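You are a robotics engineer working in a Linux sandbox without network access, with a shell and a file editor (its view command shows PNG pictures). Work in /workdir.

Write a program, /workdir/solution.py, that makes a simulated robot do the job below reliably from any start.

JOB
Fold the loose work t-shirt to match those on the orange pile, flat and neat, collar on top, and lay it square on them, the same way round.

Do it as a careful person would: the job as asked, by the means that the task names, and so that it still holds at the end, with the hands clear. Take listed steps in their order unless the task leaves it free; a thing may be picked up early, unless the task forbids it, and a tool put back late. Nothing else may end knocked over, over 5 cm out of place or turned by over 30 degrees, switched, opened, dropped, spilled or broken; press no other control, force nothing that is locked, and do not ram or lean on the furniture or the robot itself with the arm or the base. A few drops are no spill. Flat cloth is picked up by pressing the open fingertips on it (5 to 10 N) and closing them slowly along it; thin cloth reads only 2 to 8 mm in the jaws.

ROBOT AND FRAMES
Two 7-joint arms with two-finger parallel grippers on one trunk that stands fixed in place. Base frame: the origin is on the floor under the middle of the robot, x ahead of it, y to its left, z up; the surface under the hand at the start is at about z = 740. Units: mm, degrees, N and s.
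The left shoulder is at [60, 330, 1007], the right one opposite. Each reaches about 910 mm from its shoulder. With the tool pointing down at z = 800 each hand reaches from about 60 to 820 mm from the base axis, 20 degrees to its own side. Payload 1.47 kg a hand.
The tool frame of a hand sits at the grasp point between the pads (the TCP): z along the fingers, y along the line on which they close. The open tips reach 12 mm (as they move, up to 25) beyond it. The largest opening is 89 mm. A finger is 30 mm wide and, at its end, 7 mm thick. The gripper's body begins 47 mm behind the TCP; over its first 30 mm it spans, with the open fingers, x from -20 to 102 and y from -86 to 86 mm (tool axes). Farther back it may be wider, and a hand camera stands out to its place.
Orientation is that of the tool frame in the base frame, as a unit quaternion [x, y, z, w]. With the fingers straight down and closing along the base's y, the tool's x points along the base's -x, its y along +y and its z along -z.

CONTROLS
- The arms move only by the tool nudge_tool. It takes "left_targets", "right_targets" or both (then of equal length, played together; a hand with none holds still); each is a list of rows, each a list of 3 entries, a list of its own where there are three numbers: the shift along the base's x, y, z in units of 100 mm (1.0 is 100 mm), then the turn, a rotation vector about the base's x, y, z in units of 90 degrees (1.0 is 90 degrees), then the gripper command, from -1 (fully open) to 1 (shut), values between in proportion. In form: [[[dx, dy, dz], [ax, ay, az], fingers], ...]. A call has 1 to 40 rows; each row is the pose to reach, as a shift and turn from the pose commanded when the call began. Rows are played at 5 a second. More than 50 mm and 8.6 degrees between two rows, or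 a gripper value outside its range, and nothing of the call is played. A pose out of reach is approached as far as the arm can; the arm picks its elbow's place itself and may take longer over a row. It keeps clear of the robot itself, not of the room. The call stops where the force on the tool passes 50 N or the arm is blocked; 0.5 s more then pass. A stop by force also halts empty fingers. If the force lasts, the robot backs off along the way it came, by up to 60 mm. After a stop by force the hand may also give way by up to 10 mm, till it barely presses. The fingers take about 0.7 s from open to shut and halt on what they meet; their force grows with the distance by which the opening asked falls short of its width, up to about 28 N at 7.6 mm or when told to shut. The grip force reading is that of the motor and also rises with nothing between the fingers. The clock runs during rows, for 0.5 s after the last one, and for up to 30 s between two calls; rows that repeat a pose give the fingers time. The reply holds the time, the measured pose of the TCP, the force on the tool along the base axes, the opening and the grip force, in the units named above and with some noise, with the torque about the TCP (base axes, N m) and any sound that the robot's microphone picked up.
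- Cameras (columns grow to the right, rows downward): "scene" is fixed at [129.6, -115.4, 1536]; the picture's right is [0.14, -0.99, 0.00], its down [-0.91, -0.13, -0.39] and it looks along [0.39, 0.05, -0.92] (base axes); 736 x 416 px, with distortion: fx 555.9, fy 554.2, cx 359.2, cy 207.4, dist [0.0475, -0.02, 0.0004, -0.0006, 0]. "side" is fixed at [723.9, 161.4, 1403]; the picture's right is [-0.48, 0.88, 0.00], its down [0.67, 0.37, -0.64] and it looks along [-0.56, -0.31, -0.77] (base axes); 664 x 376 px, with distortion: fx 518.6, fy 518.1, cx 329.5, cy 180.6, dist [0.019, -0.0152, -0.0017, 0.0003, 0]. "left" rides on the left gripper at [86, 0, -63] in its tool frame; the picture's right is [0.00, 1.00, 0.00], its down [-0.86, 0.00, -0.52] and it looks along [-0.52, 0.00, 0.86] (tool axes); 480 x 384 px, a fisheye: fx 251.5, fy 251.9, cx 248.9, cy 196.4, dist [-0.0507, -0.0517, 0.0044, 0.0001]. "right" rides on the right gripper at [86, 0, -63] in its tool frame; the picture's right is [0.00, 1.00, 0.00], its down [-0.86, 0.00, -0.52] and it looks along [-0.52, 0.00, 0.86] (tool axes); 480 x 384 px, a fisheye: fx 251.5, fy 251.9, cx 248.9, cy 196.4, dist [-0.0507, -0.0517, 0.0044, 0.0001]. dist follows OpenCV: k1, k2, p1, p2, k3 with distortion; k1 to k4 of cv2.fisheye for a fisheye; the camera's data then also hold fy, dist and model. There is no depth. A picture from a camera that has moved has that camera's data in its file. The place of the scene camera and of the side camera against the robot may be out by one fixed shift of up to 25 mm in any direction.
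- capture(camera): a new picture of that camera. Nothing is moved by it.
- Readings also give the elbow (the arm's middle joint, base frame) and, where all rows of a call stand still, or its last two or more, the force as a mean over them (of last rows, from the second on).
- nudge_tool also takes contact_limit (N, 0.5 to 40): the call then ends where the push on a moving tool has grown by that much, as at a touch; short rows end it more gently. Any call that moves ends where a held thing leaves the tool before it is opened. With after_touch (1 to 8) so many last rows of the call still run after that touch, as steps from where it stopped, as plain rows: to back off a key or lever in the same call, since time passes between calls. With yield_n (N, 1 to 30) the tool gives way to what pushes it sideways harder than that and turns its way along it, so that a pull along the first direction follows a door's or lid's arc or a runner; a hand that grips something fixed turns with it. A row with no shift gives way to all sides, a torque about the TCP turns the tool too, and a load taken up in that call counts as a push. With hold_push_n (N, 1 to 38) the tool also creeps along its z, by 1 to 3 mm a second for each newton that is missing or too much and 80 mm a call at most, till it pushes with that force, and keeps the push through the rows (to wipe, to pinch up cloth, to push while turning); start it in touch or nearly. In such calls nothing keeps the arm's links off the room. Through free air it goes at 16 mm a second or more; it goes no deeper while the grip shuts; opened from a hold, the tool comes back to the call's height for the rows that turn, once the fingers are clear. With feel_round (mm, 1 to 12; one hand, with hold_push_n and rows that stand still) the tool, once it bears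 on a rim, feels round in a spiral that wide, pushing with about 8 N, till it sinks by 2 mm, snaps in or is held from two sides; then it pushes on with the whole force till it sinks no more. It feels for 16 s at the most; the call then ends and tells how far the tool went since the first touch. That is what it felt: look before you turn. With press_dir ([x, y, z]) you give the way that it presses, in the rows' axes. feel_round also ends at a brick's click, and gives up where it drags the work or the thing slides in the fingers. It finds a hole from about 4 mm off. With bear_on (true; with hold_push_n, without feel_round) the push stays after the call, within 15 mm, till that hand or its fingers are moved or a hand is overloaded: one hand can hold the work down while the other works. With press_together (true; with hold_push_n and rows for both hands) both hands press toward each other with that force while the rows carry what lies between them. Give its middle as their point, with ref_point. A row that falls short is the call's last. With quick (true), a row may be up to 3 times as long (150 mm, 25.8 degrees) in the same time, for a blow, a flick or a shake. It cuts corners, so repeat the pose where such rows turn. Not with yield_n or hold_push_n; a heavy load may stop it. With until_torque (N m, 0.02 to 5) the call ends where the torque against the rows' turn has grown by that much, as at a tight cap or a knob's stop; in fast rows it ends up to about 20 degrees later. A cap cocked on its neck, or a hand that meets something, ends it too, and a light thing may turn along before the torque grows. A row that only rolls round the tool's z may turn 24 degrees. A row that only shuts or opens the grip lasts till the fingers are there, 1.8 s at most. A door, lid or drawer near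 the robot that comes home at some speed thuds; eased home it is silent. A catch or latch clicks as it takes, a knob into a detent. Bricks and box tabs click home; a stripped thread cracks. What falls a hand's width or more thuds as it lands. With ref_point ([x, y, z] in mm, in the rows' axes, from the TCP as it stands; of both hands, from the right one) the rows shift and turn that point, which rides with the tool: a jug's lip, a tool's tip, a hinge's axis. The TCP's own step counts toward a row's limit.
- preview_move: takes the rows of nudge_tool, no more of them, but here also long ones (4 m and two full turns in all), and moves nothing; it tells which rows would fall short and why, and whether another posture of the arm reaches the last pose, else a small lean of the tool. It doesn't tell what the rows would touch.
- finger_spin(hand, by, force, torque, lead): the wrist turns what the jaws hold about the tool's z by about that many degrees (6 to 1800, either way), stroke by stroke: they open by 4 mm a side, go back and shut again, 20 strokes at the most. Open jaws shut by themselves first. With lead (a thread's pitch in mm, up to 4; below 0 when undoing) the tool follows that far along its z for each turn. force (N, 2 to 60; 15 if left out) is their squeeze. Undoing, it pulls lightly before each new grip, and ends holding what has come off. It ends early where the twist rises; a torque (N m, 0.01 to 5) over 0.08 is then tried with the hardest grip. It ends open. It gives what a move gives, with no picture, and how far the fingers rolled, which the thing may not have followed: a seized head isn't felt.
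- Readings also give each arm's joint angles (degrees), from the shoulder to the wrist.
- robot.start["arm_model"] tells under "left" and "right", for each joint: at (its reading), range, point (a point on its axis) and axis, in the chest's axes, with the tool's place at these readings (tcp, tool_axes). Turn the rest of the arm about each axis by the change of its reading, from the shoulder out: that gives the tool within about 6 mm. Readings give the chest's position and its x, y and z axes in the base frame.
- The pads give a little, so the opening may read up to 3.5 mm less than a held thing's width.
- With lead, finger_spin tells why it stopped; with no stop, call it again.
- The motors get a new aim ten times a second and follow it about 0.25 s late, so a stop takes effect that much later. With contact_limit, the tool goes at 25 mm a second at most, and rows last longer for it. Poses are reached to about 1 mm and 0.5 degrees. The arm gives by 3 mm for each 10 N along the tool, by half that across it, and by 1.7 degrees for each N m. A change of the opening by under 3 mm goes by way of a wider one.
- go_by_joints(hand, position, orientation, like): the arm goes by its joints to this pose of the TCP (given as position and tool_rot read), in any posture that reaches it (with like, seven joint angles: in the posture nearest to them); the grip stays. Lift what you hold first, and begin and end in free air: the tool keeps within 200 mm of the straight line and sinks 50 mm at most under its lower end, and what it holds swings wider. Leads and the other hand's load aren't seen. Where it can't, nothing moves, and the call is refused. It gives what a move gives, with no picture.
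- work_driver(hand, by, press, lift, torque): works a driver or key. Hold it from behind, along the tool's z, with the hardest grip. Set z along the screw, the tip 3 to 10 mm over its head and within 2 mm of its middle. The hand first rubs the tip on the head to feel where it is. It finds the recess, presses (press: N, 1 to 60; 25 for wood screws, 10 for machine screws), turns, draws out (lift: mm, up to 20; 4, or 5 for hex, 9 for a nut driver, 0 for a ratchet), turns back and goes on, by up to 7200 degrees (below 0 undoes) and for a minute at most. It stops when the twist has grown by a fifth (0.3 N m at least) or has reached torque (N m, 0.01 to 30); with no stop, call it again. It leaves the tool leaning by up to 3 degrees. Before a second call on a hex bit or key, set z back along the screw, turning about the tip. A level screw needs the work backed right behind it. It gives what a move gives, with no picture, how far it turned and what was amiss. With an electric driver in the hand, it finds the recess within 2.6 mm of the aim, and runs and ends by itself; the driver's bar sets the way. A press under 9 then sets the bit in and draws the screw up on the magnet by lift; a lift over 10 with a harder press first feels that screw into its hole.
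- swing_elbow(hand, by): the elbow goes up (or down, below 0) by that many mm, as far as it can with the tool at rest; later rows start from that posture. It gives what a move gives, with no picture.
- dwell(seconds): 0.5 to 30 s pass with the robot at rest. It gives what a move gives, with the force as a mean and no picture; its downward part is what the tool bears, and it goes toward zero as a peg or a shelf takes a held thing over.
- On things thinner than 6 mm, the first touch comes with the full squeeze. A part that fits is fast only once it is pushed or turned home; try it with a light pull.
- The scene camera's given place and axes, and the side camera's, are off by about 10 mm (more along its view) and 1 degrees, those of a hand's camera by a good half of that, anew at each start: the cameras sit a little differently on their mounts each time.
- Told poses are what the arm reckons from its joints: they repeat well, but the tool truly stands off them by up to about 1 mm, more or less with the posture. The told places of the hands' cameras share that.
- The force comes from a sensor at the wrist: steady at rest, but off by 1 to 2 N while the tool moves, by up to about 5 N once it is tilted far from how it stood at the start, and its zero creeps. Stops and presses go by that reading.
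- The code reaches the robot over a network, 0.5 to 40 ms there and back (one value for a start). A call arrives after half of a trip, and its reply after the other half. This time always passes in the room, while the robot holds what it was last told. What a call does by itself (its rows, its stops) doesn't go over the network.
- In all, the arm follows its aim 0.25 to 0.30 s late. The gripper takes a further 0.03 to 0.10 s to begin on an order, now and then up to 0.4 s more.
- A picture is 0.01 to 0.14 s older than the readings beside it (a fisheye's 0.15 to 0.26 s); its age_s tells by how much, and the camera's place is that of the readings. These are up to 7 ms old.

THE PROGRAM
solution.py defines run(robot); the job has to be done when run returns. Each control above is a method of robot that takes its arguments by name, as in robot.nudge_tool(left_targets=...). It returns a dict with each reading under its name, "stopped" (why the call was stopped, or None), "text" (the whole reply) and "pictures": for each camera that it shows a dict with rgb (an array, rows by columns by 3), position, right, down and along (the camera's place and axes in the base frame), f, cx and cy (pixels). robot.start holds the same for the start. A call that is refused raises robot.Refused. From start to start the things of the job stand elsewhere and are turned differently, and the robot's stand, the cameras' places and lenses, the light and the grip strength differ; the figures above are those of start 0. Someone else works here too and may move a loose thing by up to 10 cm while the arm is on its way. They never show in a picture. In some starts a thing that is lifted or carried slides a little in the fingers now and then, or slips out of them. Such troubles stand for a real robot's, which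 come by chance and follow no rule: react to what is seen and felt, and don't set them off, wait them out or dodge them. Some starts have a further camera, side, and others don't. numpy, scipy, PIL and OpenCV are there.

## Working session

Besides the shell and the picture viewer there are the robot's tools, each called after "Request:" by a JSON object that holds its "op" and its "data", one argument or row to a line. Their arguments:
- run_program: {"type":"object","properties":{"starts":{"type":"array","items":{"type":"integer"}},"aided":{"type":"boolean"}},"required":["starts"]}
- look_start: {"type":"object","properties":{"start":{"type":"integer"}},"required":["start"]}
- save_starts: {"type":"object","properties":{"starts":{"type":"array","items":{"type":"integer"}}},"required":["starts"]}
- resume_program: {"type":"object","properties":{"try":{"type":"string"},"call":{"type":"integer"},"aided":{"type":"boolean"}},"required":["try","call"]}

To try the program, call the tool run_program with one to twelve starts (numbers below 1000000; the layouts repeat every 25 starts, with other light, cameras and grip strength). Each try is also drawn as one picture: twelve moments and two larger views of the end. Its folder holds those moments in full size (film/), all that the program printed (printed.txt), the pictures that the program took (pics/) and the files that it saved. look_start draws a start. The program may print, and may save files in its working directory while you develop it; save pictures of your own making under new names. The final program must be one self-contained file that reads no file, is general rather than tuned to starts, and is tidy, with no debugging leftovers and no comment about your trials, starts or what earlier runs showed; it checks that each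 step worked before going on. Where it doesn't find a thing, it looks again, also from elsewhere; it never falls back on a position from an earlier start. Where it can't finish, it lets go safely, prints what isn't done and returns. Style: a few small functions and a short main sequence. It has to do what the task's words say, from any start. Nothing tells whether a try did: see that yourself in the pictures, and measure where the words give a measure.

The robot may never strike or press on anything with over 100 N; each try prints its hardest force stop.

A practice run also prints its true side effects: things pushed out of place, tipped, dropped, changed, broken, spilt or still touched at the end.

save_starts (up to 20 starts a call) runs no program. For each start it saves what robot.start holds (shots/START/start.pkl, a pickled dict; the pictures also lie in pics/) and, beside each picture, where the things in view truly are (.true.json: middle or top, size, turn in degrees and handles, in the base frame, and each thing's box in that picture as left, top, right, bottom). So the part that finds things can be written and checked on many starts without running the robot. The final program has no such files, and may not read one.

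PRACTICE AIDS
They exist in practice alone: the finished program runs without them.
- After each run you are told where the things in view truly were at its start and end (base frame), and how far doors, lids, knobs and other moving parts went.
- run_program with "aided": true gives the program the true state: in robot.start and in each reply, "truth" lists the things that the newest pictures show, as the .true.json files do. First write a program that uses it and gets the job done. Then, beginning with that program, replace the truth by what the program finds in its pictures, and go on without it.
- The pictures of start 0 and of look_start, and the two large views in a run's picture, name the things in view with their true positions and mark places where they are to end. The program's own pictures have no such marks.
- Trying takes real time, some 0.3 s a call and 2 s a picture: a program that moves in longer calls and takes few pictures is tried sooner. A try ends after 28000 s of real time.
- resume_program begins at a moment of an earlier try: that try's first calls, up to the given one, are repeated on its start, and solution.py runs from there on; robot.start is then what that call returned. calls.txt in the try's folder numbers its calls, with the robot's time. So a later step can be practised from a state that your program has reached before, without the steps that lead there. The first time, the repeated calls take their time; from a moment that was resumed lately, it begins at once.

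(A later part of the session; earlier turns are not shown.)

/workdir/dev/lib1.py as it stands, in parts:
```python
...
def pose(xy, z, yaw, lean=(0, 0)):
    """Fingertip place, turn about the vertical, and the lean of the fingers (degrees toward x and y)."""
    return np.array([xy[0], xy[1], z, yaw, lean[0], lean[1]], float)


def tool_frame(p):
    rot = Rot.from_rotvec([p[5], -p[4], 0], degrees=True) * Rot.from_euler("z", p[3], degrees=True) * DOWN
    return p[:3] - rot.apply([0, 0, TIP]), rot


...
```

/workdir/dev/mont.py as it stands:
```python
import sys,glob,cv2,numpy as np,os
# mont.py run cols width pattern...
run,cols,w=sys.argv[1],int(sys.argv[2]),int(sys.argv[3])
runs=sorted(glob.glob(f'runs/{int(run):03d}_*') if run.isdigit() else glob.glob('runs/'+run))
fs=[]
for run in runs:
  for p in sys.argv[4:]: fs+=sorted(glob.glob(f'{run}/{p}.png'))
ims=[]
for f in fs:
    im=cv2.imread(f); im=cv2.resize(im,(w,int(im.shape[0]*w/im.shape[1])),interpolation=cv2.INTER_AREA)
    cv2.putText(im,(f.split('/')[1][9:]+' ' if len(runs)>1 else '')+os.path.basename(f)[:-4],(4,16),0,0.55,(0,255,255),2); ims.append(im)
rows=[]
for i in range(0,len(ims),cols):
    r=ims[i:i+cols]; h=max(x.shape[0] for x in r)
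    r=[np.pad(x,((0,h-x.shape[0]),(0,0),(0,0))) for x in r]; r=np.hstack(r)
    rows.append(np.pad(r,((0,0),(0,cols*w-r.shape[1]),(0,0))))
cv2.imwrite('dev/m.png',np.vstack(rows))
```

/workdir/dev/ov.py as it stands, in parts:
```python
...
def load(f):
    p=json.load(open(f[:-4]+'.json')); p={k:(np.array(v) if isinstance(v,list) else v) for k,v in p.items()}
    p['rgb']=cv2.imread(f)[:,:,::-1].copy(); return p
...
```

View /workdir/dev/m.png

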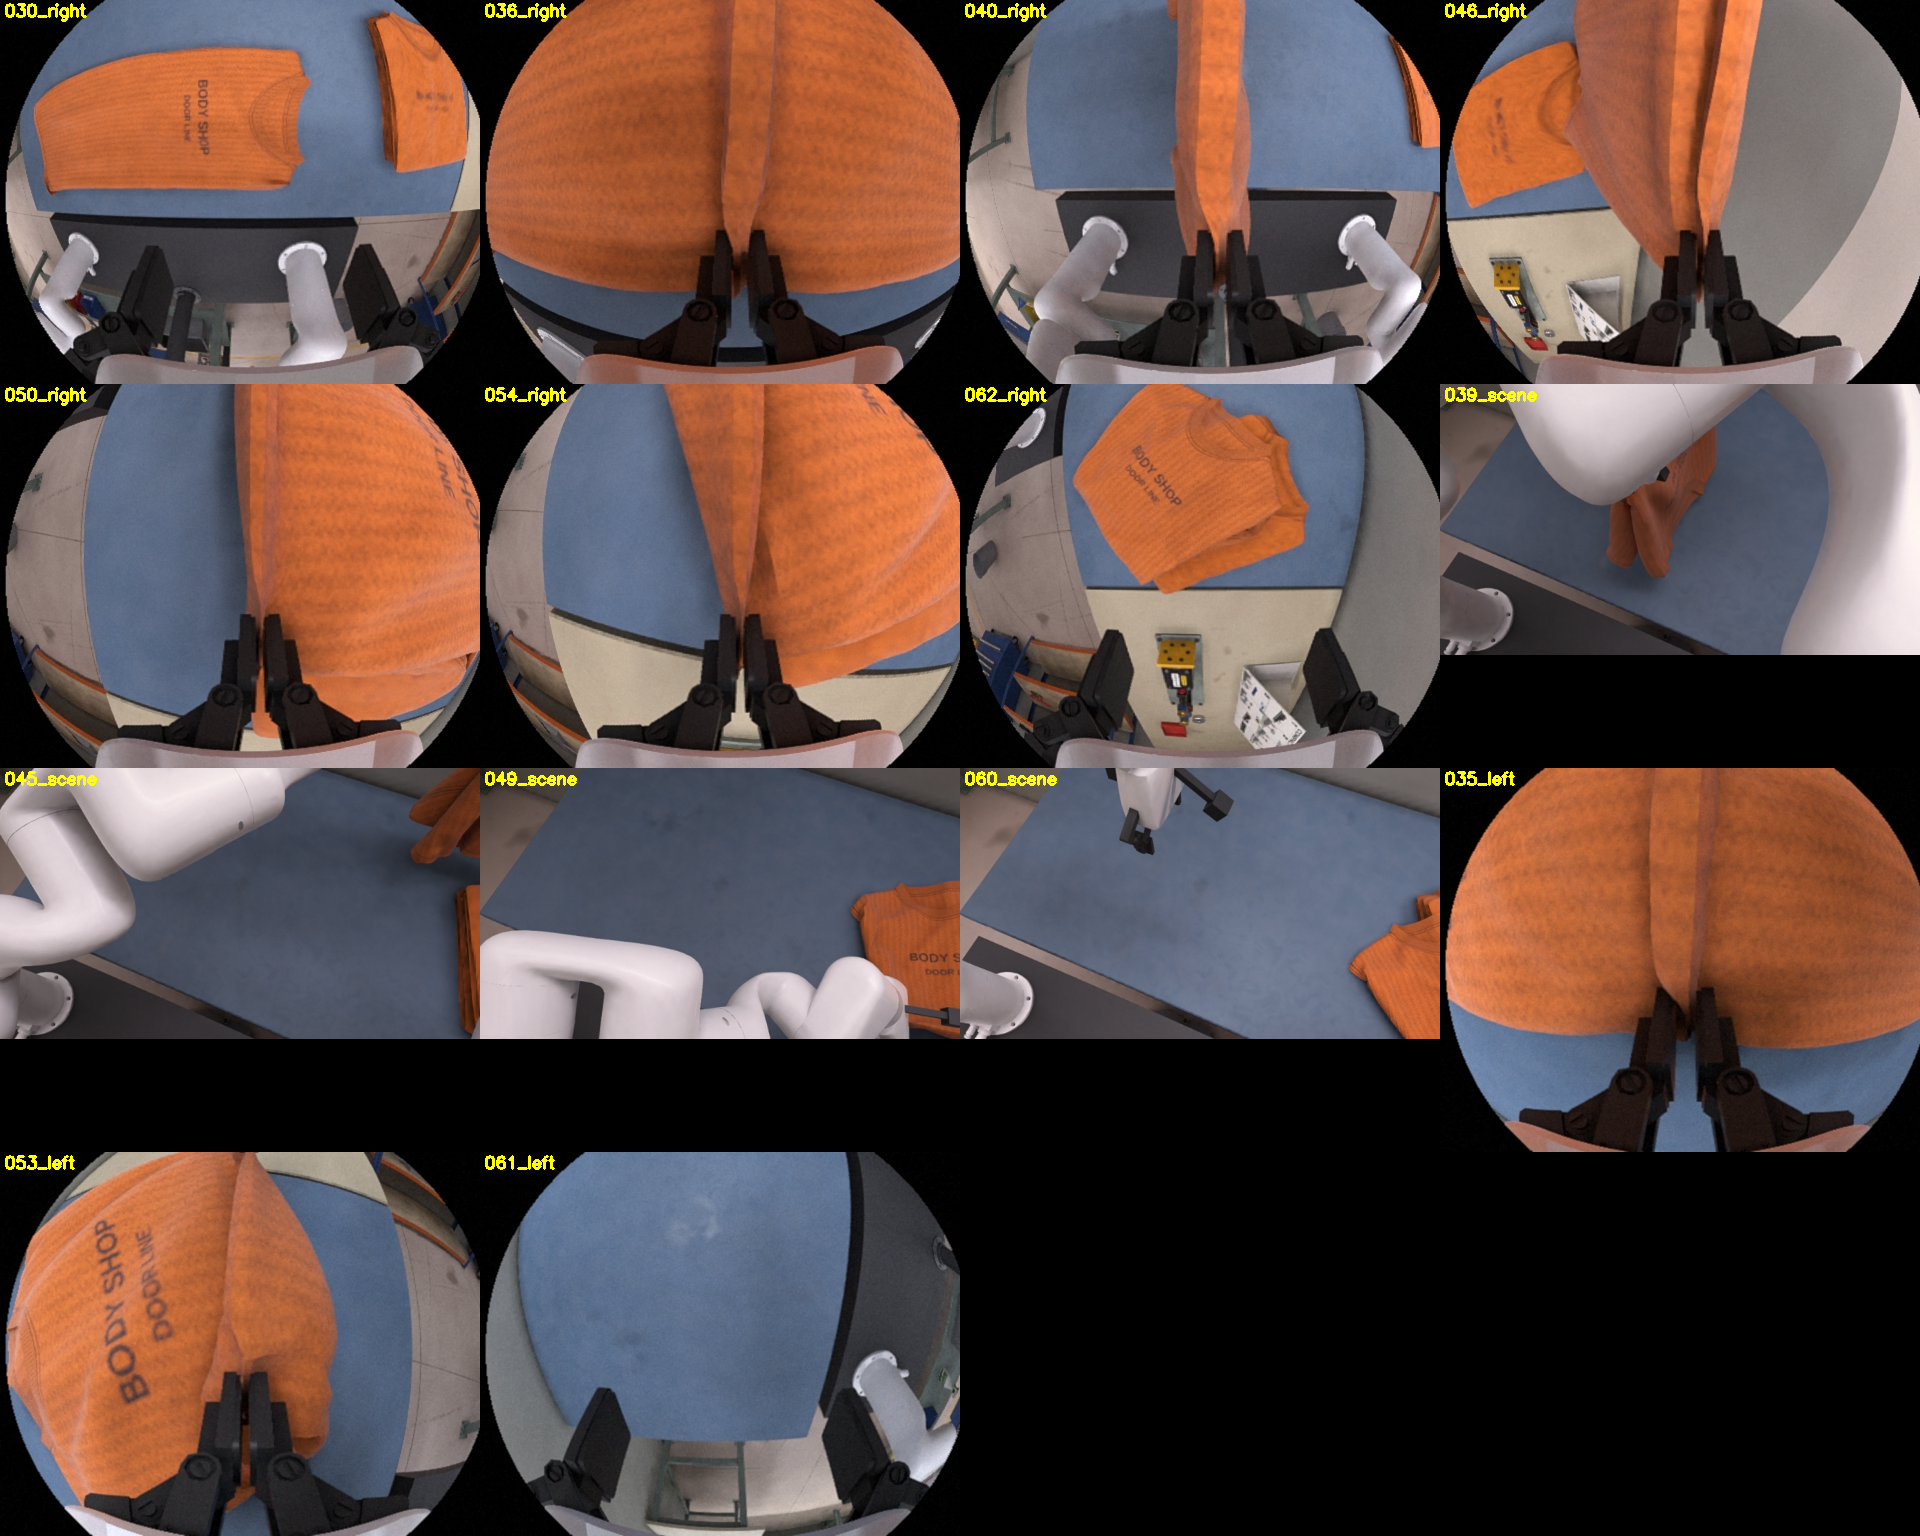

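View /workdir/runs/008_start1/film.png

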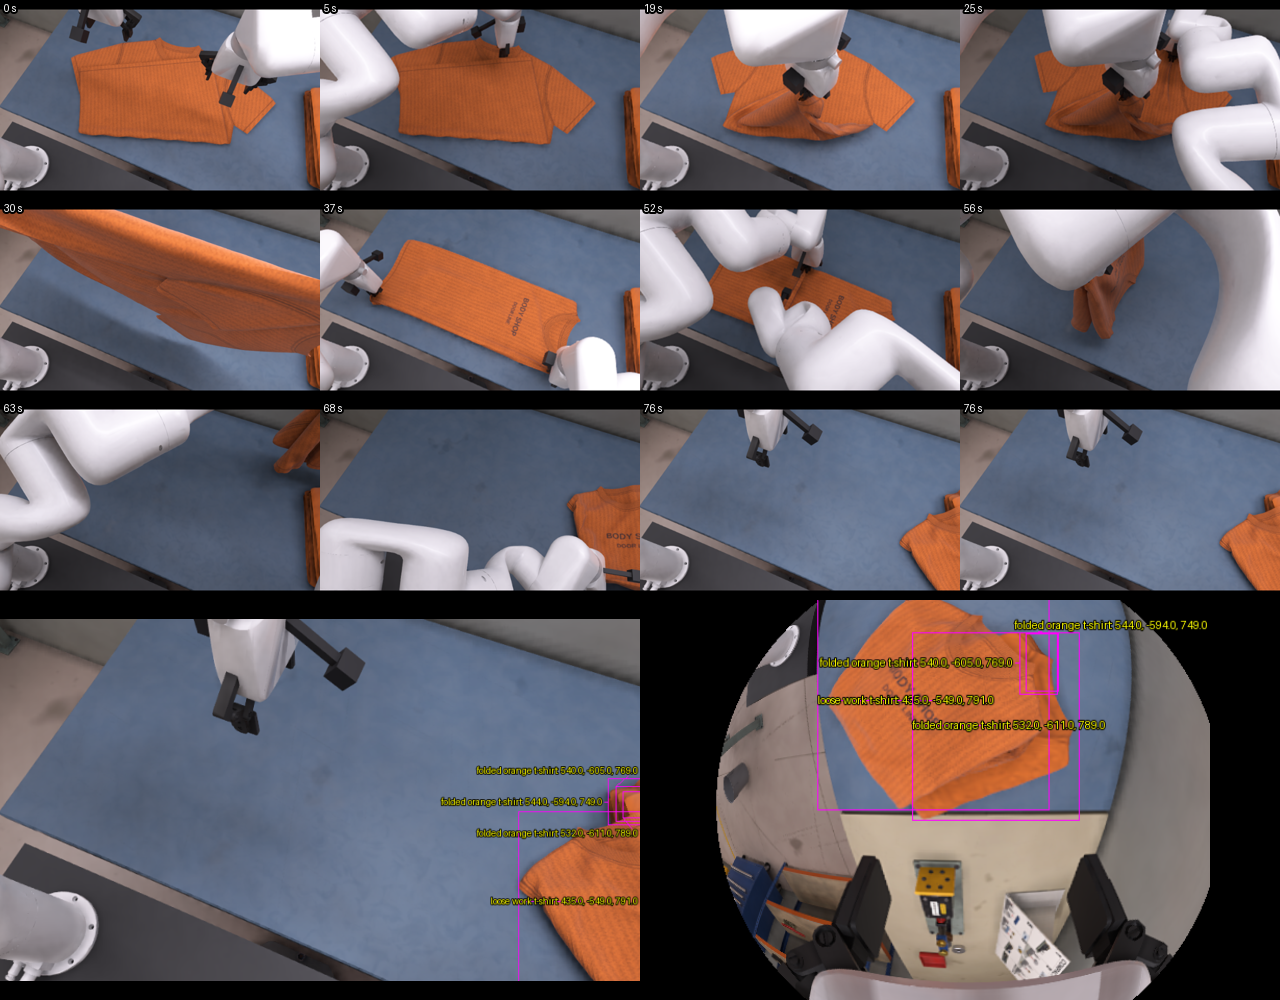

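```bash
cd /workdir; python -c "
import pickle,json
s=pickle.load(open('shots/0/start.pkl','rb'))
print(s.keys())
m=s['arm_model']
for h in ('left','right'):
    print(h)
    for k,v in m[h].items():
        if isinstance(v,list) and isinstance(v[0],dict):
            for j in v: print('  ',j)
        else: print(' ',k,v)
print({k:v for k,v in m.items() if k not in ('left','right')})
for i in range(25):
    s=pickle.load(open(f'shots/{i}/start.pkl','rb'))
    print(i,s['left_joint angles'],s['right_joint angles'],s['chest position'], s['left_position'], s['right_position'], list(s['pictures']))
"; head -c 1500 runs/008_start0/calls.txt; grep -h -i "short\|reach\|limit" runs/008_start*/log.txt | cut -c1-420 | head -20
```

```text
dict_keys(['stopped', 'text', 'clock', 'left_position', 'left_tool_rot', 'left_contact_force', 'left_moment', 'left_gripper_width', 'left_finger_force', 'left_joint angles', 'left_elbow', 'right_position', 'right_tool_rot', 'right_contact_force', 'right_moment', 'right_gripper_width', 'right_finger_force', 'right_joint angles', 'right_elbow', 'chest position', 'chest axes', 'pictures', 'arm_model'])
left
  at [61.09, -23.31, -22.47, 119.62, -8.8, 82.21, -138.5]
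  range [[-175.0, 175.0], [-116.0, 118.0], [-175.0, 175.0], [-3.0, 181.0], [-175.0, 175.0], [-95.0, 178.0], [-175.0, 175.0]]
  point [[60.0, 330.0, 0.0], [60.0, 330.0, 0.0], [4.0, 431.5, 269.1], [43.1, 402.2, 288.3], [312.9, 179.3, 317.6], [312.9, 179.3, 317.6], [369.8, 129.0, 220.6]]
  axis [[0.0, 0.0, -1.0], [0.8754, 0.4835, 0.0], [0.1913, -0.3463, -0.9184], [0.6392, 0.754, -0.1512], [-0.7421, 0.6563, 0.136], [0.6625, 0.749, 0.0003], [0.0001, -0.0005, 1.0]]
  slides [False, False, False, False, False, False, False]
  tcp [369.8, 129.1, 70.8]
  tool_axes [[-1.0, -0.0002, 0.0001], [-0.0002, 1.0, 0.0005], [-0.0001, 0.0005, -1.0]]
right
  at [82.25, -28.18, -47.22, 115.31, -20.41, 84.99, -139.5]
  range [[-175.0, 175.0], [-116.0, 118.0], [-175.0, 175.0], [-3.0, 181.0], [-175.0, 175.0], [-95.0, 178.0], [-175.0, 175.0]]
  point [[60.0, -330.0, 0.0], [60.0, -330.0, 0.0], [41.4, -467.1, 258.3], [83.8, -441.1, 275.1], [365.6, -236.0, 317.7], [365.6, -236.0, 317.7], [423.5, -186.7, 220.8]]
  axis [[0.0, 0.0, 1.0], [-0.9909, 0.1348, 0.0], [-0.0636, -0.4679, 0.8815], [-0.5857, 0.7327, 0.3466], [0.7577, 0.6468, -0.0869], [-0.6493, 0.7605, -0.0009], [0.0009, -0.0004, -1.0]]
  slides [False, False, False, False, False, False, False]
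  tcp [423.6, -186.8, 71.0]
  tool_axes [[-1.0, 0.0002, -0.0009], [0.0002, 1.0, -0.0004], [0.0009, -0.0004, -1.0]]
{}
0 [61.1, -23.3, -22.5, 119.6, -8.8, 82.2, -138.5] [82.3, -28.2, -47.2, 115.3, -20.4, 85.0, -139.5] [-0.2, 0.3, 1006.9] [369.7, 129.5, 1077.7] [423.5, -186.7, 1078.0] ['scene', 'right', 'left', 'side']
1 [39.3, -15.7, -14.1, 116.3, -3.8, 79.0, -153.6] [53.1, -9.5, -24.4, 120.9, -4.3, 68.0, -149.3] [0.0, 0.2, 1007.1] [428.7, 173.3, 1066.2] [442.7, -134.7, 999.2] ['scene', 'right', 'left', 'side']
2 [38.9, -14.5, -14.2, 125.9, -3.9, 68.2, -153.5] [60.7, -22.3, -21.9, 118.0, -8.2, 82.9, -138.6] [0.2, -0.1, 1006.9] [429.8, 171.2, 1001.0] [371.4, -124.4, 1083.3] ['scene', 'right', 'left', 'side']
3 [43.3, -8.1, -14.9, 120.7, -2.3, 67.2, -150.6] [77.7, -37.5, -43.2, 119.6, -24.8, 89.6, -138.8] [-0.2, 0.1, 1007.0] [444.4, 129.2, 996.1] [401.1, -230.9, 1084.5] ['scene', 'right', 'left', 'side']
4 [37.9, -21.4, -15.8, 124.4, -5.9, 76.3, -155.5] [81.2, -32.8, -45.8, 116.7, -22.9, 87.8, -138.7] [-0.1, 0.1, 1007.0] [413.5, 208.2, 1045.5] [413.5, -206.6, 1084.1] ['scene', 'right', 'left', 'side']
5 [73.7, -21.6, -60.9, 114.2, -19.3, 77.3, -161.0] [36.4, -6.4, -7.8, 121.6, -1.0, 64.7, -151.0] [-0.1, 0.1, 1006.9] [492.2, 309.7, 1038.8] [446.5, -122.6, 981.2] ['scene', 'right', 'left', 'side']
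6 [-62.0, -39.2, 40.8, 123.3, 24.5, 88.6, 151.1] [27.4, -1.0, 5.4, 110.9, 0.1, 70.0, -147.2] [-0.1, 0.1, 1007.1] [401.0, 352.4, 1074.2] [456.9, -73.5, 1010.8] ['scene', 'right', 'left', 'side']
7 [66.4, -36.4, -45.8, 123.8, -25.3, 84.1, -150.3] [35.8, -10.2, 3.7, 110.7, 0.6, 79.5, -140.7] [-0.0, 0.0, 1007.0] [421.1, 296.5, 1051.7] [387.5, -56.3, 1071.2] ['scene', 'right', 'left', 'side']
8 [61.0, -23.6, -22.5, 119.5, -8.9, 82.7, -138.5] [79.3, -8.4, -65.0, 117.1, -8.2, 66.7, -162.2] [-0.1, 0.1, 1007.1] [369.1, 131.6, 1079.6] [507.3, -240.7, 988.4] ['scene', 'right', 'left', 'side']
9 [62.7, -42.7, -35.1, 125.6, -23.0, 91.4, -145.1] [42.9, -8.1, -13.5, 111.6, -2.0, 76.3, -150.0] [-0.2, -0.0, 1007.1] [369.4, 279.1, 1084.0] [446.1, -121.7, 1051.7] ['scene', 'right', 'left', 'side']
10 [37.2, -23.3, -16.2, 125.5, -6.5, 77.1, -156.2] [82.0, -29.0, -47.6, 117.8, -21.2, 83.2, -139.1] [-0.0, 0.1, 1007.0] [407.5, 219.8, 1047.7] [422.6, -188.6, 1064.8] ['scene', 'right', 'left', 'side']
11 [74.7, -46.6, -41.3, 125.4, -28.7, 92.5, -138.0] [24.0, 3.5, 12.5, 104.3, -0.7, 72.2, -143.3] [-0.1, -0.1, 1007.0] [377.9, 266.9, 1074.2] [460.4, -37.8, 1018.6] ['scene', 'right', 'left', 'side']
12 [61.1, -23.2, -22.3, 118.8, -8.7, 82.8, -138.5] [55.1, -10.3, -25.6, 115.1, -4.6, 74.3, -148.8] [0.1, -0.0, 1007.1] [369.4, 128.1, 1082.3] [443.5, -132.4, 1038.3] ['scene', 'right', 'left', 'side']
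13 [78.8, -16.5, -61.2, 118.2, -15.3, 70.6, -156.1] [82.8, -23.0, -50.9, 122.8, -18.5, 73.1, -140.2] [0.1, -0.1, 1007.3] [489.7, 244.6, 1005.1] [432.2, -164.9, 1013.7] ['scene', 'right', 'left', 'side']
14 [52.1, -21.6, -40.3, 127.7, -14.8, 69.8, -161.0] [37.5, -11.8, 1.2, 115.3, 0.1, 76.4, -141.4] [0.0, 0.2, 1007.0] [449.8, 287.2, 998.9] [386.5, -67.6, 1053.0] ['scene', 'right', 'left', 'side']
15 [39.6, -14.9, -13.9, 116.2, -3.6, 78.3, -153.2] [82.3, -28.9, -48.1, 118.3, -21.3, 82.4, -138.9] [-0.1, -0.0, 1007.1] [431.0, 168.3, 1062.9] [423.5, -187.5, 1060.3] ['scene', 'right', 'left', 'side']
16 [33.6, -15.9, -16.2, 129.1, -4.9, 66.2, -160.2] [86.6, -21.1, -51.9, 115.2, -16.8, 78.5, -139.9] [-0.1, 0.0, 1007.0] [439.6, 223.2, 988.6] [438.3, -149.9, 1050.9] ['scene', 'right', 'left', 'side']
17 [39.0, -17.0, -14.9, 123.9, -4.5, 72.6, -154.0] [60.9, -21.4, -21.7, 117.3, -7.9, 82.8, -138.5] [-0.2, -0.1, 1007.0] [425.1, 182.7, 1026.8] [372.8, -118.8, 1083.8] ['scene', 'right', 'left', 'side']
18 [92.7, -26.0, -70.2, 122.2, -26.2, 69.3, -145.7] [82.8, -28.2, -48.4, 118.0, -20.8, 82.1, -139.0] [-0.1, -0.0, 1007.0] [481.1, 230.7, 975.4] [424.5, -182.9, 1060.0] ['scene', 'right', 'left', 'side']
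19 [121.8, -32.6, -97.9, 98.2, -33.0, 78.8, -150.3] [62.0, -21.3, -22.8, 118.8, -8.2, 81.0, -138.1] [-0.1, -0.1, 1007.0] [580.7, 269.0, 1000.9] [374.2, -116.7, 1073.6] ['scene', 'right', 'left', 'side']
20 [37.5, -22.3, -15.7, 123.6, -6.0, 78.0, -155.9] [83.4, -18.7, -50.7, 119.1, -15.0, 73.5, -141.6] [-0.0, -0.1, 1006.9] [410.5, 213.0, 1054.6] [438.7, -146.8, 1023.5] ['scene', 'right', 'left', 'side']
21 [39.1, -13.6, -14.0, 125.5, -3.5, 67.7, -153.2] [80.0, -32.3, -45.8, 118.8, -22.5, 85.1, -139.2] [0.1, -0.1, 1007.1] [432.0, 165.9, 998.4] [414.8, -204.9, 1070.9] ['scene', 'right', 'left', 'side']
22 [61.2, -25.1, -22.9, 120.4, -9.6, 83.0, -138.5] [80.1, -31.2, -49.0, 126.2, -23.7, 76.7, -138.6] [0.2, -0.1, 1007.3] [366.5, 138.8, 1080.4] [418.0, -199.0, 1018.8] ['scene', 'right', 'left', 'side']
23 [83.3, -41.9, -45.9, 120.1, -28.8, 91.6, -135.0] [6.7, 9.8, 26.7, 93.7, -4.5, 77.6, -146.0] [-0.1, -0.0, 1006.9] [399.2, 234.6, 1080.6] [509.8, -61.2, 1043.1] ['scene', 'right', 'left', 'side']
24 [10.6, -0.7, 6.3, 116.4, 0.1, 64.3, -163.1] [80.7, -29.9, -49.7, 126.3, -23.0, 75.3, -138.7] [0.0, -0.0, 1006.9] [506.9, 194.0, 975.4] [420.6, -193.6, 1013.0] ['scene', 'right', 'left', 'side']
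1 1.8 s nudge_tool
2 1.8 s capture
3 5.2 s nudge_tool
4 6.3 s nudge_tool
5 13.5 s nudge_tool
6 13.6 s capture
7 17.5 s nudge_tool
8 17.6 s capture
9 17.6 s capture
10 19.4 s nudge_tool
11 20.6 s nudge_tool
12 24.0 s nudge_tool
13 28.9 s nudge_tool
14 29.0 s capture
15 29.0 s capture
16 29.1 s capture
17 32.3 s nudge_tool
18 35.7 s nudge_tool
19 36.6 s nudge_tool
20 38.0 s nudge_tool
21 39.8 s nudge_tool
22 39.8 s capture
23 39.9 s capture
24 39.9 s capture
25 41.5 s nudge_tool
26 42.7 s nudge_tool
27 46.9 s nudge_tool
28 46.9 s capture
29 46.9 s capture
30 50.1 s nudge_tool
31 50.2 s capture
32 50.2 s capture
33 50.3 s capture
34 54.5 s nudge_tool
35 56.4 s nudge_tool
36 56.4 s capture
37 56.5 s capture
38 56.5 s capture
    left hand out of reach, approached as far as the arm can: row 6 (row 6: joint 1 at its end (1 is at the shoulder); short by 35.0 mm and 3.0 degrees)
stopped: stopped in row 16 (right hand): the force on the tool passed its limit at 50 N (the readings are from after the stop); the commanded pose is now the measured one
over pile t=71.6 wall=915 stopped in row 16 (right hand): the force on the tool passed its limit at 50 N (the readings are from after the stop); the commanded pose is now the measured one | l p=[819.2, -28.3, 1192.8] F=[0.2, -0.2, 0.1] w=2.3 g=19.0 | r p=[918.4, -256.4, 1201.6] F=[-12.9, 0.8, -2.5] w=4.9 g=27.9
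    left hand out of reach, approached as far as the arm can: row 6 (row 6: joint 1 at its end (1 is at the shoulder); short by 26.0 mm and 5.0 degrees)
stopped: stopped in row 5 (right hand): the force on the tool passed its limit at 50 N (the readings are from after the stop); the commanded pose is now the measured one
hang t=27.6 wall=334 stopped in row 5 (right hand): the force on the tool passed its limit at 50 N (the readings are from after the stop); the commanded pose is now the measured one | l p=[336.2, -60.4, 1056.9] F=[-1.5, -0.9, 0.4] w=3.1 g=5.7 | r p=[636.1, -167.3, 841.6] F=[6.9, -27.5, -11.8] w=3.9 g=27.3
    left hand out of reach, approached as far as the arm can: row 6 (row 6: joint 1 at its end (1 is at the shoulder); short by 7.0 mm and 1.0 degrees)
    left hand out of reach, approached as far as the arm can: row 6 (row 6: joint 1 at its end (1 is at the shoulder); short by 23.0 mm and 2.0 degrees)
    left hand out of reach, approached as far as the arm can: row 6 (row 6: joint 1 at its end (1 is at the shoulder); short by 23.0 mm and 3.0 degrees)
    left hand out of reach, approached as far as the arm can: row 6 (row 6: joint 1 at its end (1 is at the shoulder); short by 11.0 mm and 2.0 degrees)
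    left hand out of reach, approached as far as the arm can: row 8 (row 8: joint 1 at its end (1 is at the shoulder); short by 21.0 mm and 4.0 degrees)
    left hand out of reach, approached as far as the arm can: row 7 (row 7: joint 1 at its end (1 is at the shoulder); short by 21.0 mm and 3.0 degrees)
    left hand out of reach, approached as far as the arm can: row 10 (row 10: joint 1 at its end (1 is at the shoulder); short by 14.0 mm and 3.0 degrees)
```

```bash
cd /workdir; cut -c1-300 runs/008_start22/log.txt | head -20; ls runs/008_start22/film; python dev/mont.py 008_start22 3 620 'film/0[2-5]*' 'pics/01*side'
```

```text
layout 22 v1 2 v2 2
TRUTH pile {'name': 'loose work t-shirt', 'centre': [458.0, -18.0, 744.0], 'corners': [[244.0, 203.0, 741.0], [389.0, -334.0, 743.0], [545.0, -396.0, 741.0], [506.0, 346.0, 742.0]], 'top_z': 758.0, 'own_corners': [[469.0, 296.0, 747.0], [648.0, -165.0, 746.0], [545.0, -396.0, 741.0], [526.0, 328.0, 
TRUTH pile {'name': 'folded orange t-shirt', 'centre': [421.0, -656.0, 789.0], 'yaw': -96.0}
TRUTH pile {'name': 'folded orange t-shirt', 'centre': [431.0, -668.0, 769.0], 'yaw': -95.0}
TRUTH pile {'name': 'folded orange t-shirt', 'centre': [436.0, -665.0, 749.0], 'yaw': -98.0}
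over t=7.2 wall=13  | l p=[605.1, -54.4, 773.6] F=[0.0, -0.1, 0.2] w=35.9 g=0.0 | r p=[450.4, -538.4, 1144.7] F=[0.0, -0.1, -0.1] w=88.9 g=0.1
pinch t=14.1 wall=123  | l p=[603.9, -54.1, 769.0] F=[-0.2, -0.3, 2.6] w=3.1 g=5.5 | r p=[450.4, -538.4, 1144.7] F=[0.2, -0.2, -0.3] w=88.9 g=0.0
hem up t=18.1 wall=171  | l p=[336.9, -59.1, 1049.1] F=[0.2, -0.1, -0.6] w=3.1 g=5.2 | r p=[450.6, -538.5, 1144.6] F=[0.3, -0.2, -0.1] w=88.9 g=0.2
over t=23.0 wall=235  | l p=[337.3, -59.4, 1049.6] F=[-0.1, 0.1, -0.8] w=3.1 g=5.2 | r p=[642.2, -166.9, 767.7] F=[0.2, -0.6, 1.3] w=35.9 g=0.1
pinch t=26.2 wall=295  | l p=[337.2, -59.4, 1049.8] F=[0.0, 0.0, -0.8] w=3.1 g=6.3 | r p=[643.3, -166.7, 767.3] F=[0.5, 0.3, 4.1] w=3.9 g=27.5
stopped: stopped in row 5 (right hand): the force on the tool passed its limit at 50 N (the readings are from after the stop); the commanded pose is now the measured one
hang t=27.6 wall=334 stopped in row 5 (right hand): the force on the tool passed its limit at 50 N (the readings are from after the stop); the commanded pose is now the measured one | l p=[336.2, -60.4, 1056.9] F=[-1.5, -0.9, 0.4] w=3.1 g=5.7 | r p=[636.1, -167.3, 841.6] F=[6.9, -27.5, -11.8] w=3.9 
phase 1 t=33.9 wall=500  | l p=[606.5, 394.4, 1035.6] F=[-0.1, -1.7, 0.0] w=3.1 g=5.9 | r p=[585.3, -261.1, 1066.2] F=[-0.1, 0.7, -0.6] w=3.6 g=28.4
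phase 2 t=37.3 wall=573  | l p=[305.1, 389.0, 779.6] F=[0.3, -1.1, 0.2] w=3.1 g=5.5 | r p=[289.2, -259.5, 781.0] F=[0.4, 0.5, -0.2] w=3.1 g=27.6
let go t=39.7 wall=592  | l p=[304.5, 388.7, 849.4] F=[0.1, 0.0, -0.3] w=30.4 g=0.1 | r p=[289.5, -260.4, 851.2] F=[0.3, 0.2, -0.2] w=30.4 g=0.1
TRUTH strip {'name': 'loose work t-shirt', 'centre': [415.0, 24.0, 746.0], 'corners': [[271.0, -263.0, 741.0], [536.0, -282.0, 751.0], [577.0, 382.0, 754.0], [285.0, 391.0, 756.0]], 'top_z': 763.0, 'own_corners': [[490.0, 386.0, 742.0], [356.0, 386.0, 742.0], [468.0, -169.0, 745.0], [330.0, -136.0, 
over t=46.0 wall=606  | l p=[545.4, 61.5, 774.9] F=[0.2, -0.2, 0.3] w=43.9 g=0.1 | r p=[302.3, 61.8, 775.1] F=[0.0, -0.1, -0.1] w=44.5 g=0.0
pinch t=54.6 wall=753  | l p=[547.5, 61.4, 769.9] F=[-0.6, 0.2, 8.2] w=7.3 g=4.3 | r p=[302.8, 63.8, 770.5] F=[0.1, -0.5, 7.0] w=8.1 g=7.5
half t=58.0 wall=822  | l p=[544.1, 62.7, 1150.9] F=[-0.2, 0.0, -0.8] w=4.7 g=28.0 | r p=[301.3, 59.3, 1151.3] F=[0.1, -0.3, -0.8] w=6.8 g=4.0
turn t=63.2 wall=900  | l p=[560.4, 14.6, 1204.6] F=[1.1, -0.8, -1.0] w=3.9 g=26.7 | r p=[558.8, -242.7, 1208.3] F=[0.1, 0.3, -1.0] w=4.7 g=28.2
00_0s.png
01_6s.png
02_14s.png
03_26s.png
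04_28s.png
05_34s.png
06_40s.png
07_42s.png
08_55s.png
09_63s.png
10_66s.png
11_66s.png
```

View /workdir/dev/m.png

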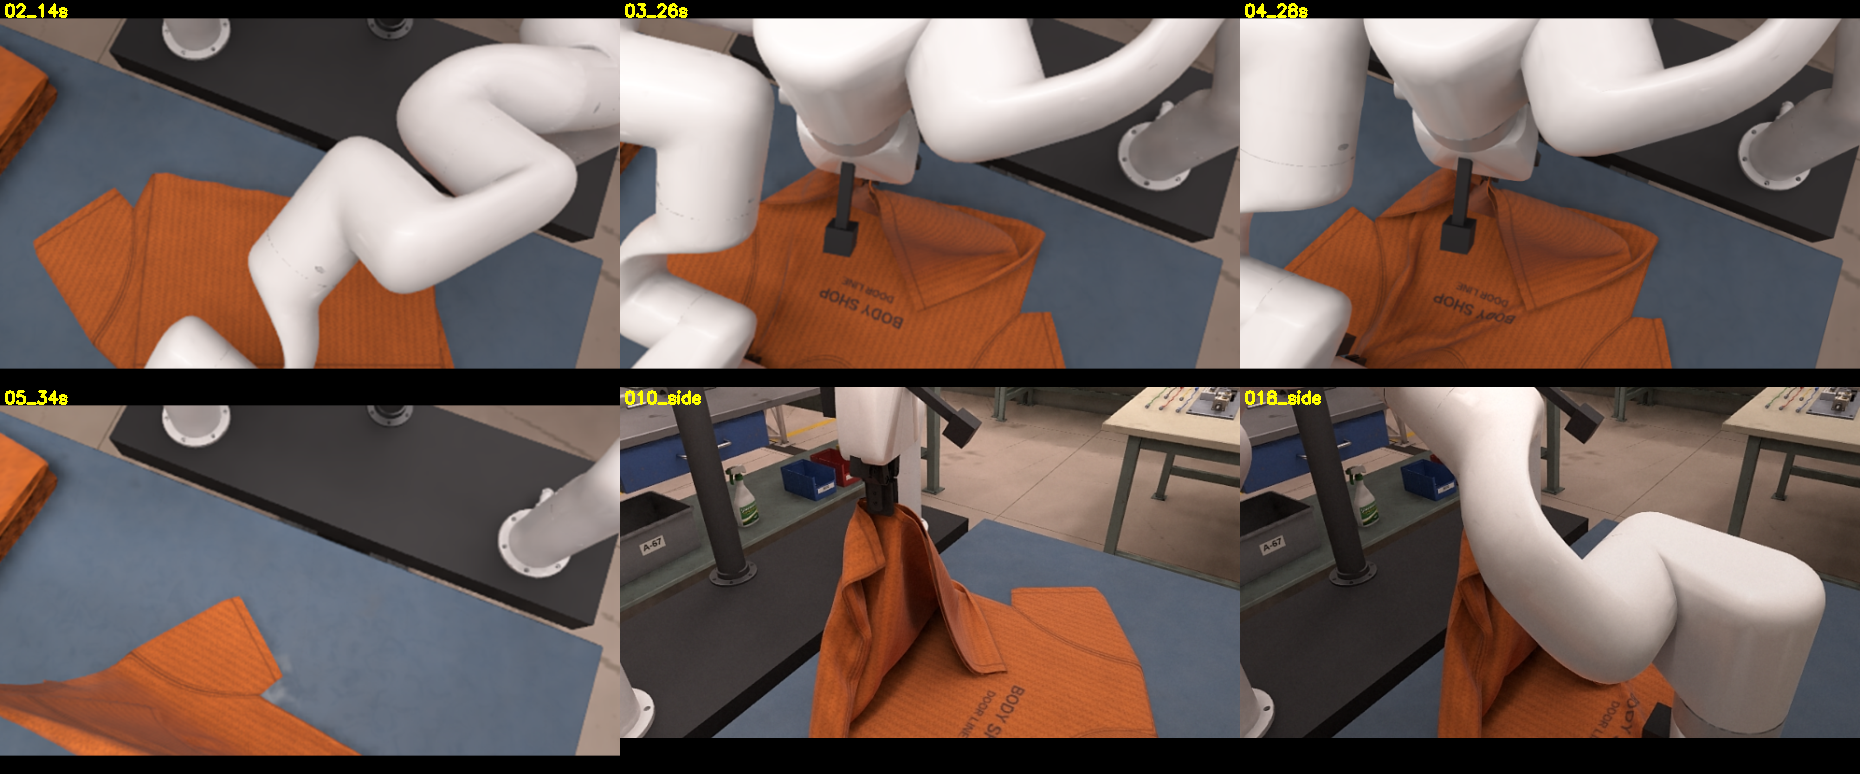

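```bash
cd /workdir; cat > dev/kin.py <<'EOF'
import pickle, numpy as np
from scipy.spatial.transform import Rotation as Rot
from scipy.optimize import least_squares
S=pickle.load(open('/workdir/shots/0/start.pkl','rb')); M=S['arm_model']
def fk(h,q,allpts=False):
    m=M[h]; R=Rot.identity(); t=np.zeros(3); pts=[]
    for a,p,q0,qi in zip(m['axis'],m['point'],m['at'],q):
        pts.append(R.apply(p)+t+[0,0,1007])
        r=Rot.from_rotvec(np.array(a)*(qi-q0),degrees=True)
        t=R.apply(np.array(p)-r.apply(p))+t; R=R*r
    tcp=R.apply(m['tcp'])+t+[0,0,1007]; rot=R*Rot.from_matrix(np.array(m['tool_axes']).T)
    return (tcp,rot,pts) if allpts else (tcp,rot)
def ik(h,tcp,rot,like,w=0.01):
    like=np.array(like,float)
    def res(q):
        p,r=fk(h,q); return np.r_[p-tcp,(r*rot.inv()).as_rotvec(degrees=True)*3,w*(q-like)*[1,1,30,1,1,1,1]]
    s=least_squares(res,like); return s.x, np.abs(s.fun[:6]).max()
if __name__=='__main__':
    import sys; sys.path.insert(0,'dev')
    from lib1 import *
    for h,p in (('left',pose((430,250),1080,90)),('left',pose((430,250),1080,180)),('left',pose((450,330),1080,180)),('right',pose((450,-330),1080,-180)),('right',pose((430,-250),1080,-90)),('right',pose((450,-540),1120,-90))):
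        print(h,p,np.round(ik(h,*tool_frame(p),[0,0,0,110,0,70,0])[0],1))
EOF
python dev/kin.py; python -c "
import pickle,json,glob
for i in range(25):
    s=pickle.load(open(f'shots/{i}/start.pkl','rb'))
    print(i,{k:[int(x) for x in v['position']] for k,v in s['pictures'].items() if k in('scene','side')})
"; cat shots/0/pics/000_scene.true.json | head -c 2500
```

```text
left [ 430.  250. 1080.   90.    0.    0.] [ 12.2 -18.8  -0.  113.3  -0.   85.5 -77.8]
left [ 430.  250. 1080.  180.    0.    0.] [ 12.2 -18.9   0.  113.3   0.   85.5  12.2]
left [ 450.  330. 1080.  180.    0.    0.] [ -0.  -16.7  -0.  111.4  -0.   85.3  -0. ]
right [ 450. -330. 1080. -180.    0.    0.] [  0.  -16.7   0.  111.4  -0.   85.3  -0. ]
right [ 430. -250. 1080.  -90.    0.    0.] [ 12.2 -18.8  -0.  113.3  -0.   85.5 -77.8]
right [ 450. -540. 1120.  -90.    0.    0.] [ -28.2   -4.9   -0.    93.1   -0.    91.8 -118.3]
0 {'scene': [129, -115, 1536], 'side': [723, 161, 1403]}
1 {'scene': [143, -71, 1532], 'side': [620, -387, 1326]}
2 {'scene': [401, 6, 1549], 'side': [537, -493, 1221]}
3 {'scene': [110, -35, 1543], 'side': [708, -285, 1414]}
4 {'scene': [465, -54, 1590], 'side': [728, 428, 1287]}
5 {'scene': [498, 134, 1588], 'side': [637, -402, 1308]}
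6 {'scene': [520, 172, 1574], 'side': [27, 526, 1386]}
7 {'scene': [117, 53, 1520], 'side': [729, 357, 1382]}
8 {'scene': [312, 3, 1576], 'side': [249, -616, 1251]}
9 {'scene': [143, 15, 1543], 'side': [701, 539, 1280]}
10 {'scene': [195, 32, 1585], 'side': [703, -278, 1400]}
11 {'scene': [513, 235, 1524], 'side': [496, -342, 1339]}
12 {'scene': [121, -9, 1513], 'side': [722, 266, 1328]}
13 {'scene': [541, 106, 1562], 'side': [49, -300, 1423]}
14 {'scene': [456, 97, 1546], 'side': [336, 633, 1281]}
15 {'scene': [98, -118, 1531], 'side': [747, 241, 1362]}
16 {'scene': [280, 16, 1582], 'side': [687, 532, 1726]}
17 {'scene': [114, 96, 1515], 'side': [527, -465, 1265]}
18 {'scene': [104, -40, 1547], 'side': [753, 64, 1450]}
19 {'scene': [168, 30, 1574], 'side': [284, -497, 1294]}
20 {'scene': [189, -106, 1540], 'side': [739, 240, 1377]}
21 {'scene': [147, 35, 1558], 'side': [705, -195, 1435]}
22 {'scene': [455, 17, 1550], 'side': [664, -458, 1268]}
23 {'scene': [242, 123, 1535], 'side': [768, -60, 1410]}
24 {'scene': [410, 104, 1571], 'side': [619, -432, 1345]}
{"time_s": 0.0, "things": [{"name": "loose work t-shirt", "centre": [455.0, 51.0, 744.0], "corners": [[246.0, 277.0, 741.0], [380.0, -263.0, 743.0], [534.0, -328.0, 741.0], [511.0, 414.0, 742.0]], "top_z": 758.0, "own_corners": [[474.0, 364.0, 747.0], [642.0, -100.0, 746.0], [534.0, -328.0, 741.0], [531.0, 395.0, 741.0]], "lies_open": 0.64, "neck": [664.0, 34.0, 742.0], "box": [73, 74, 561, 323]}]}
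```

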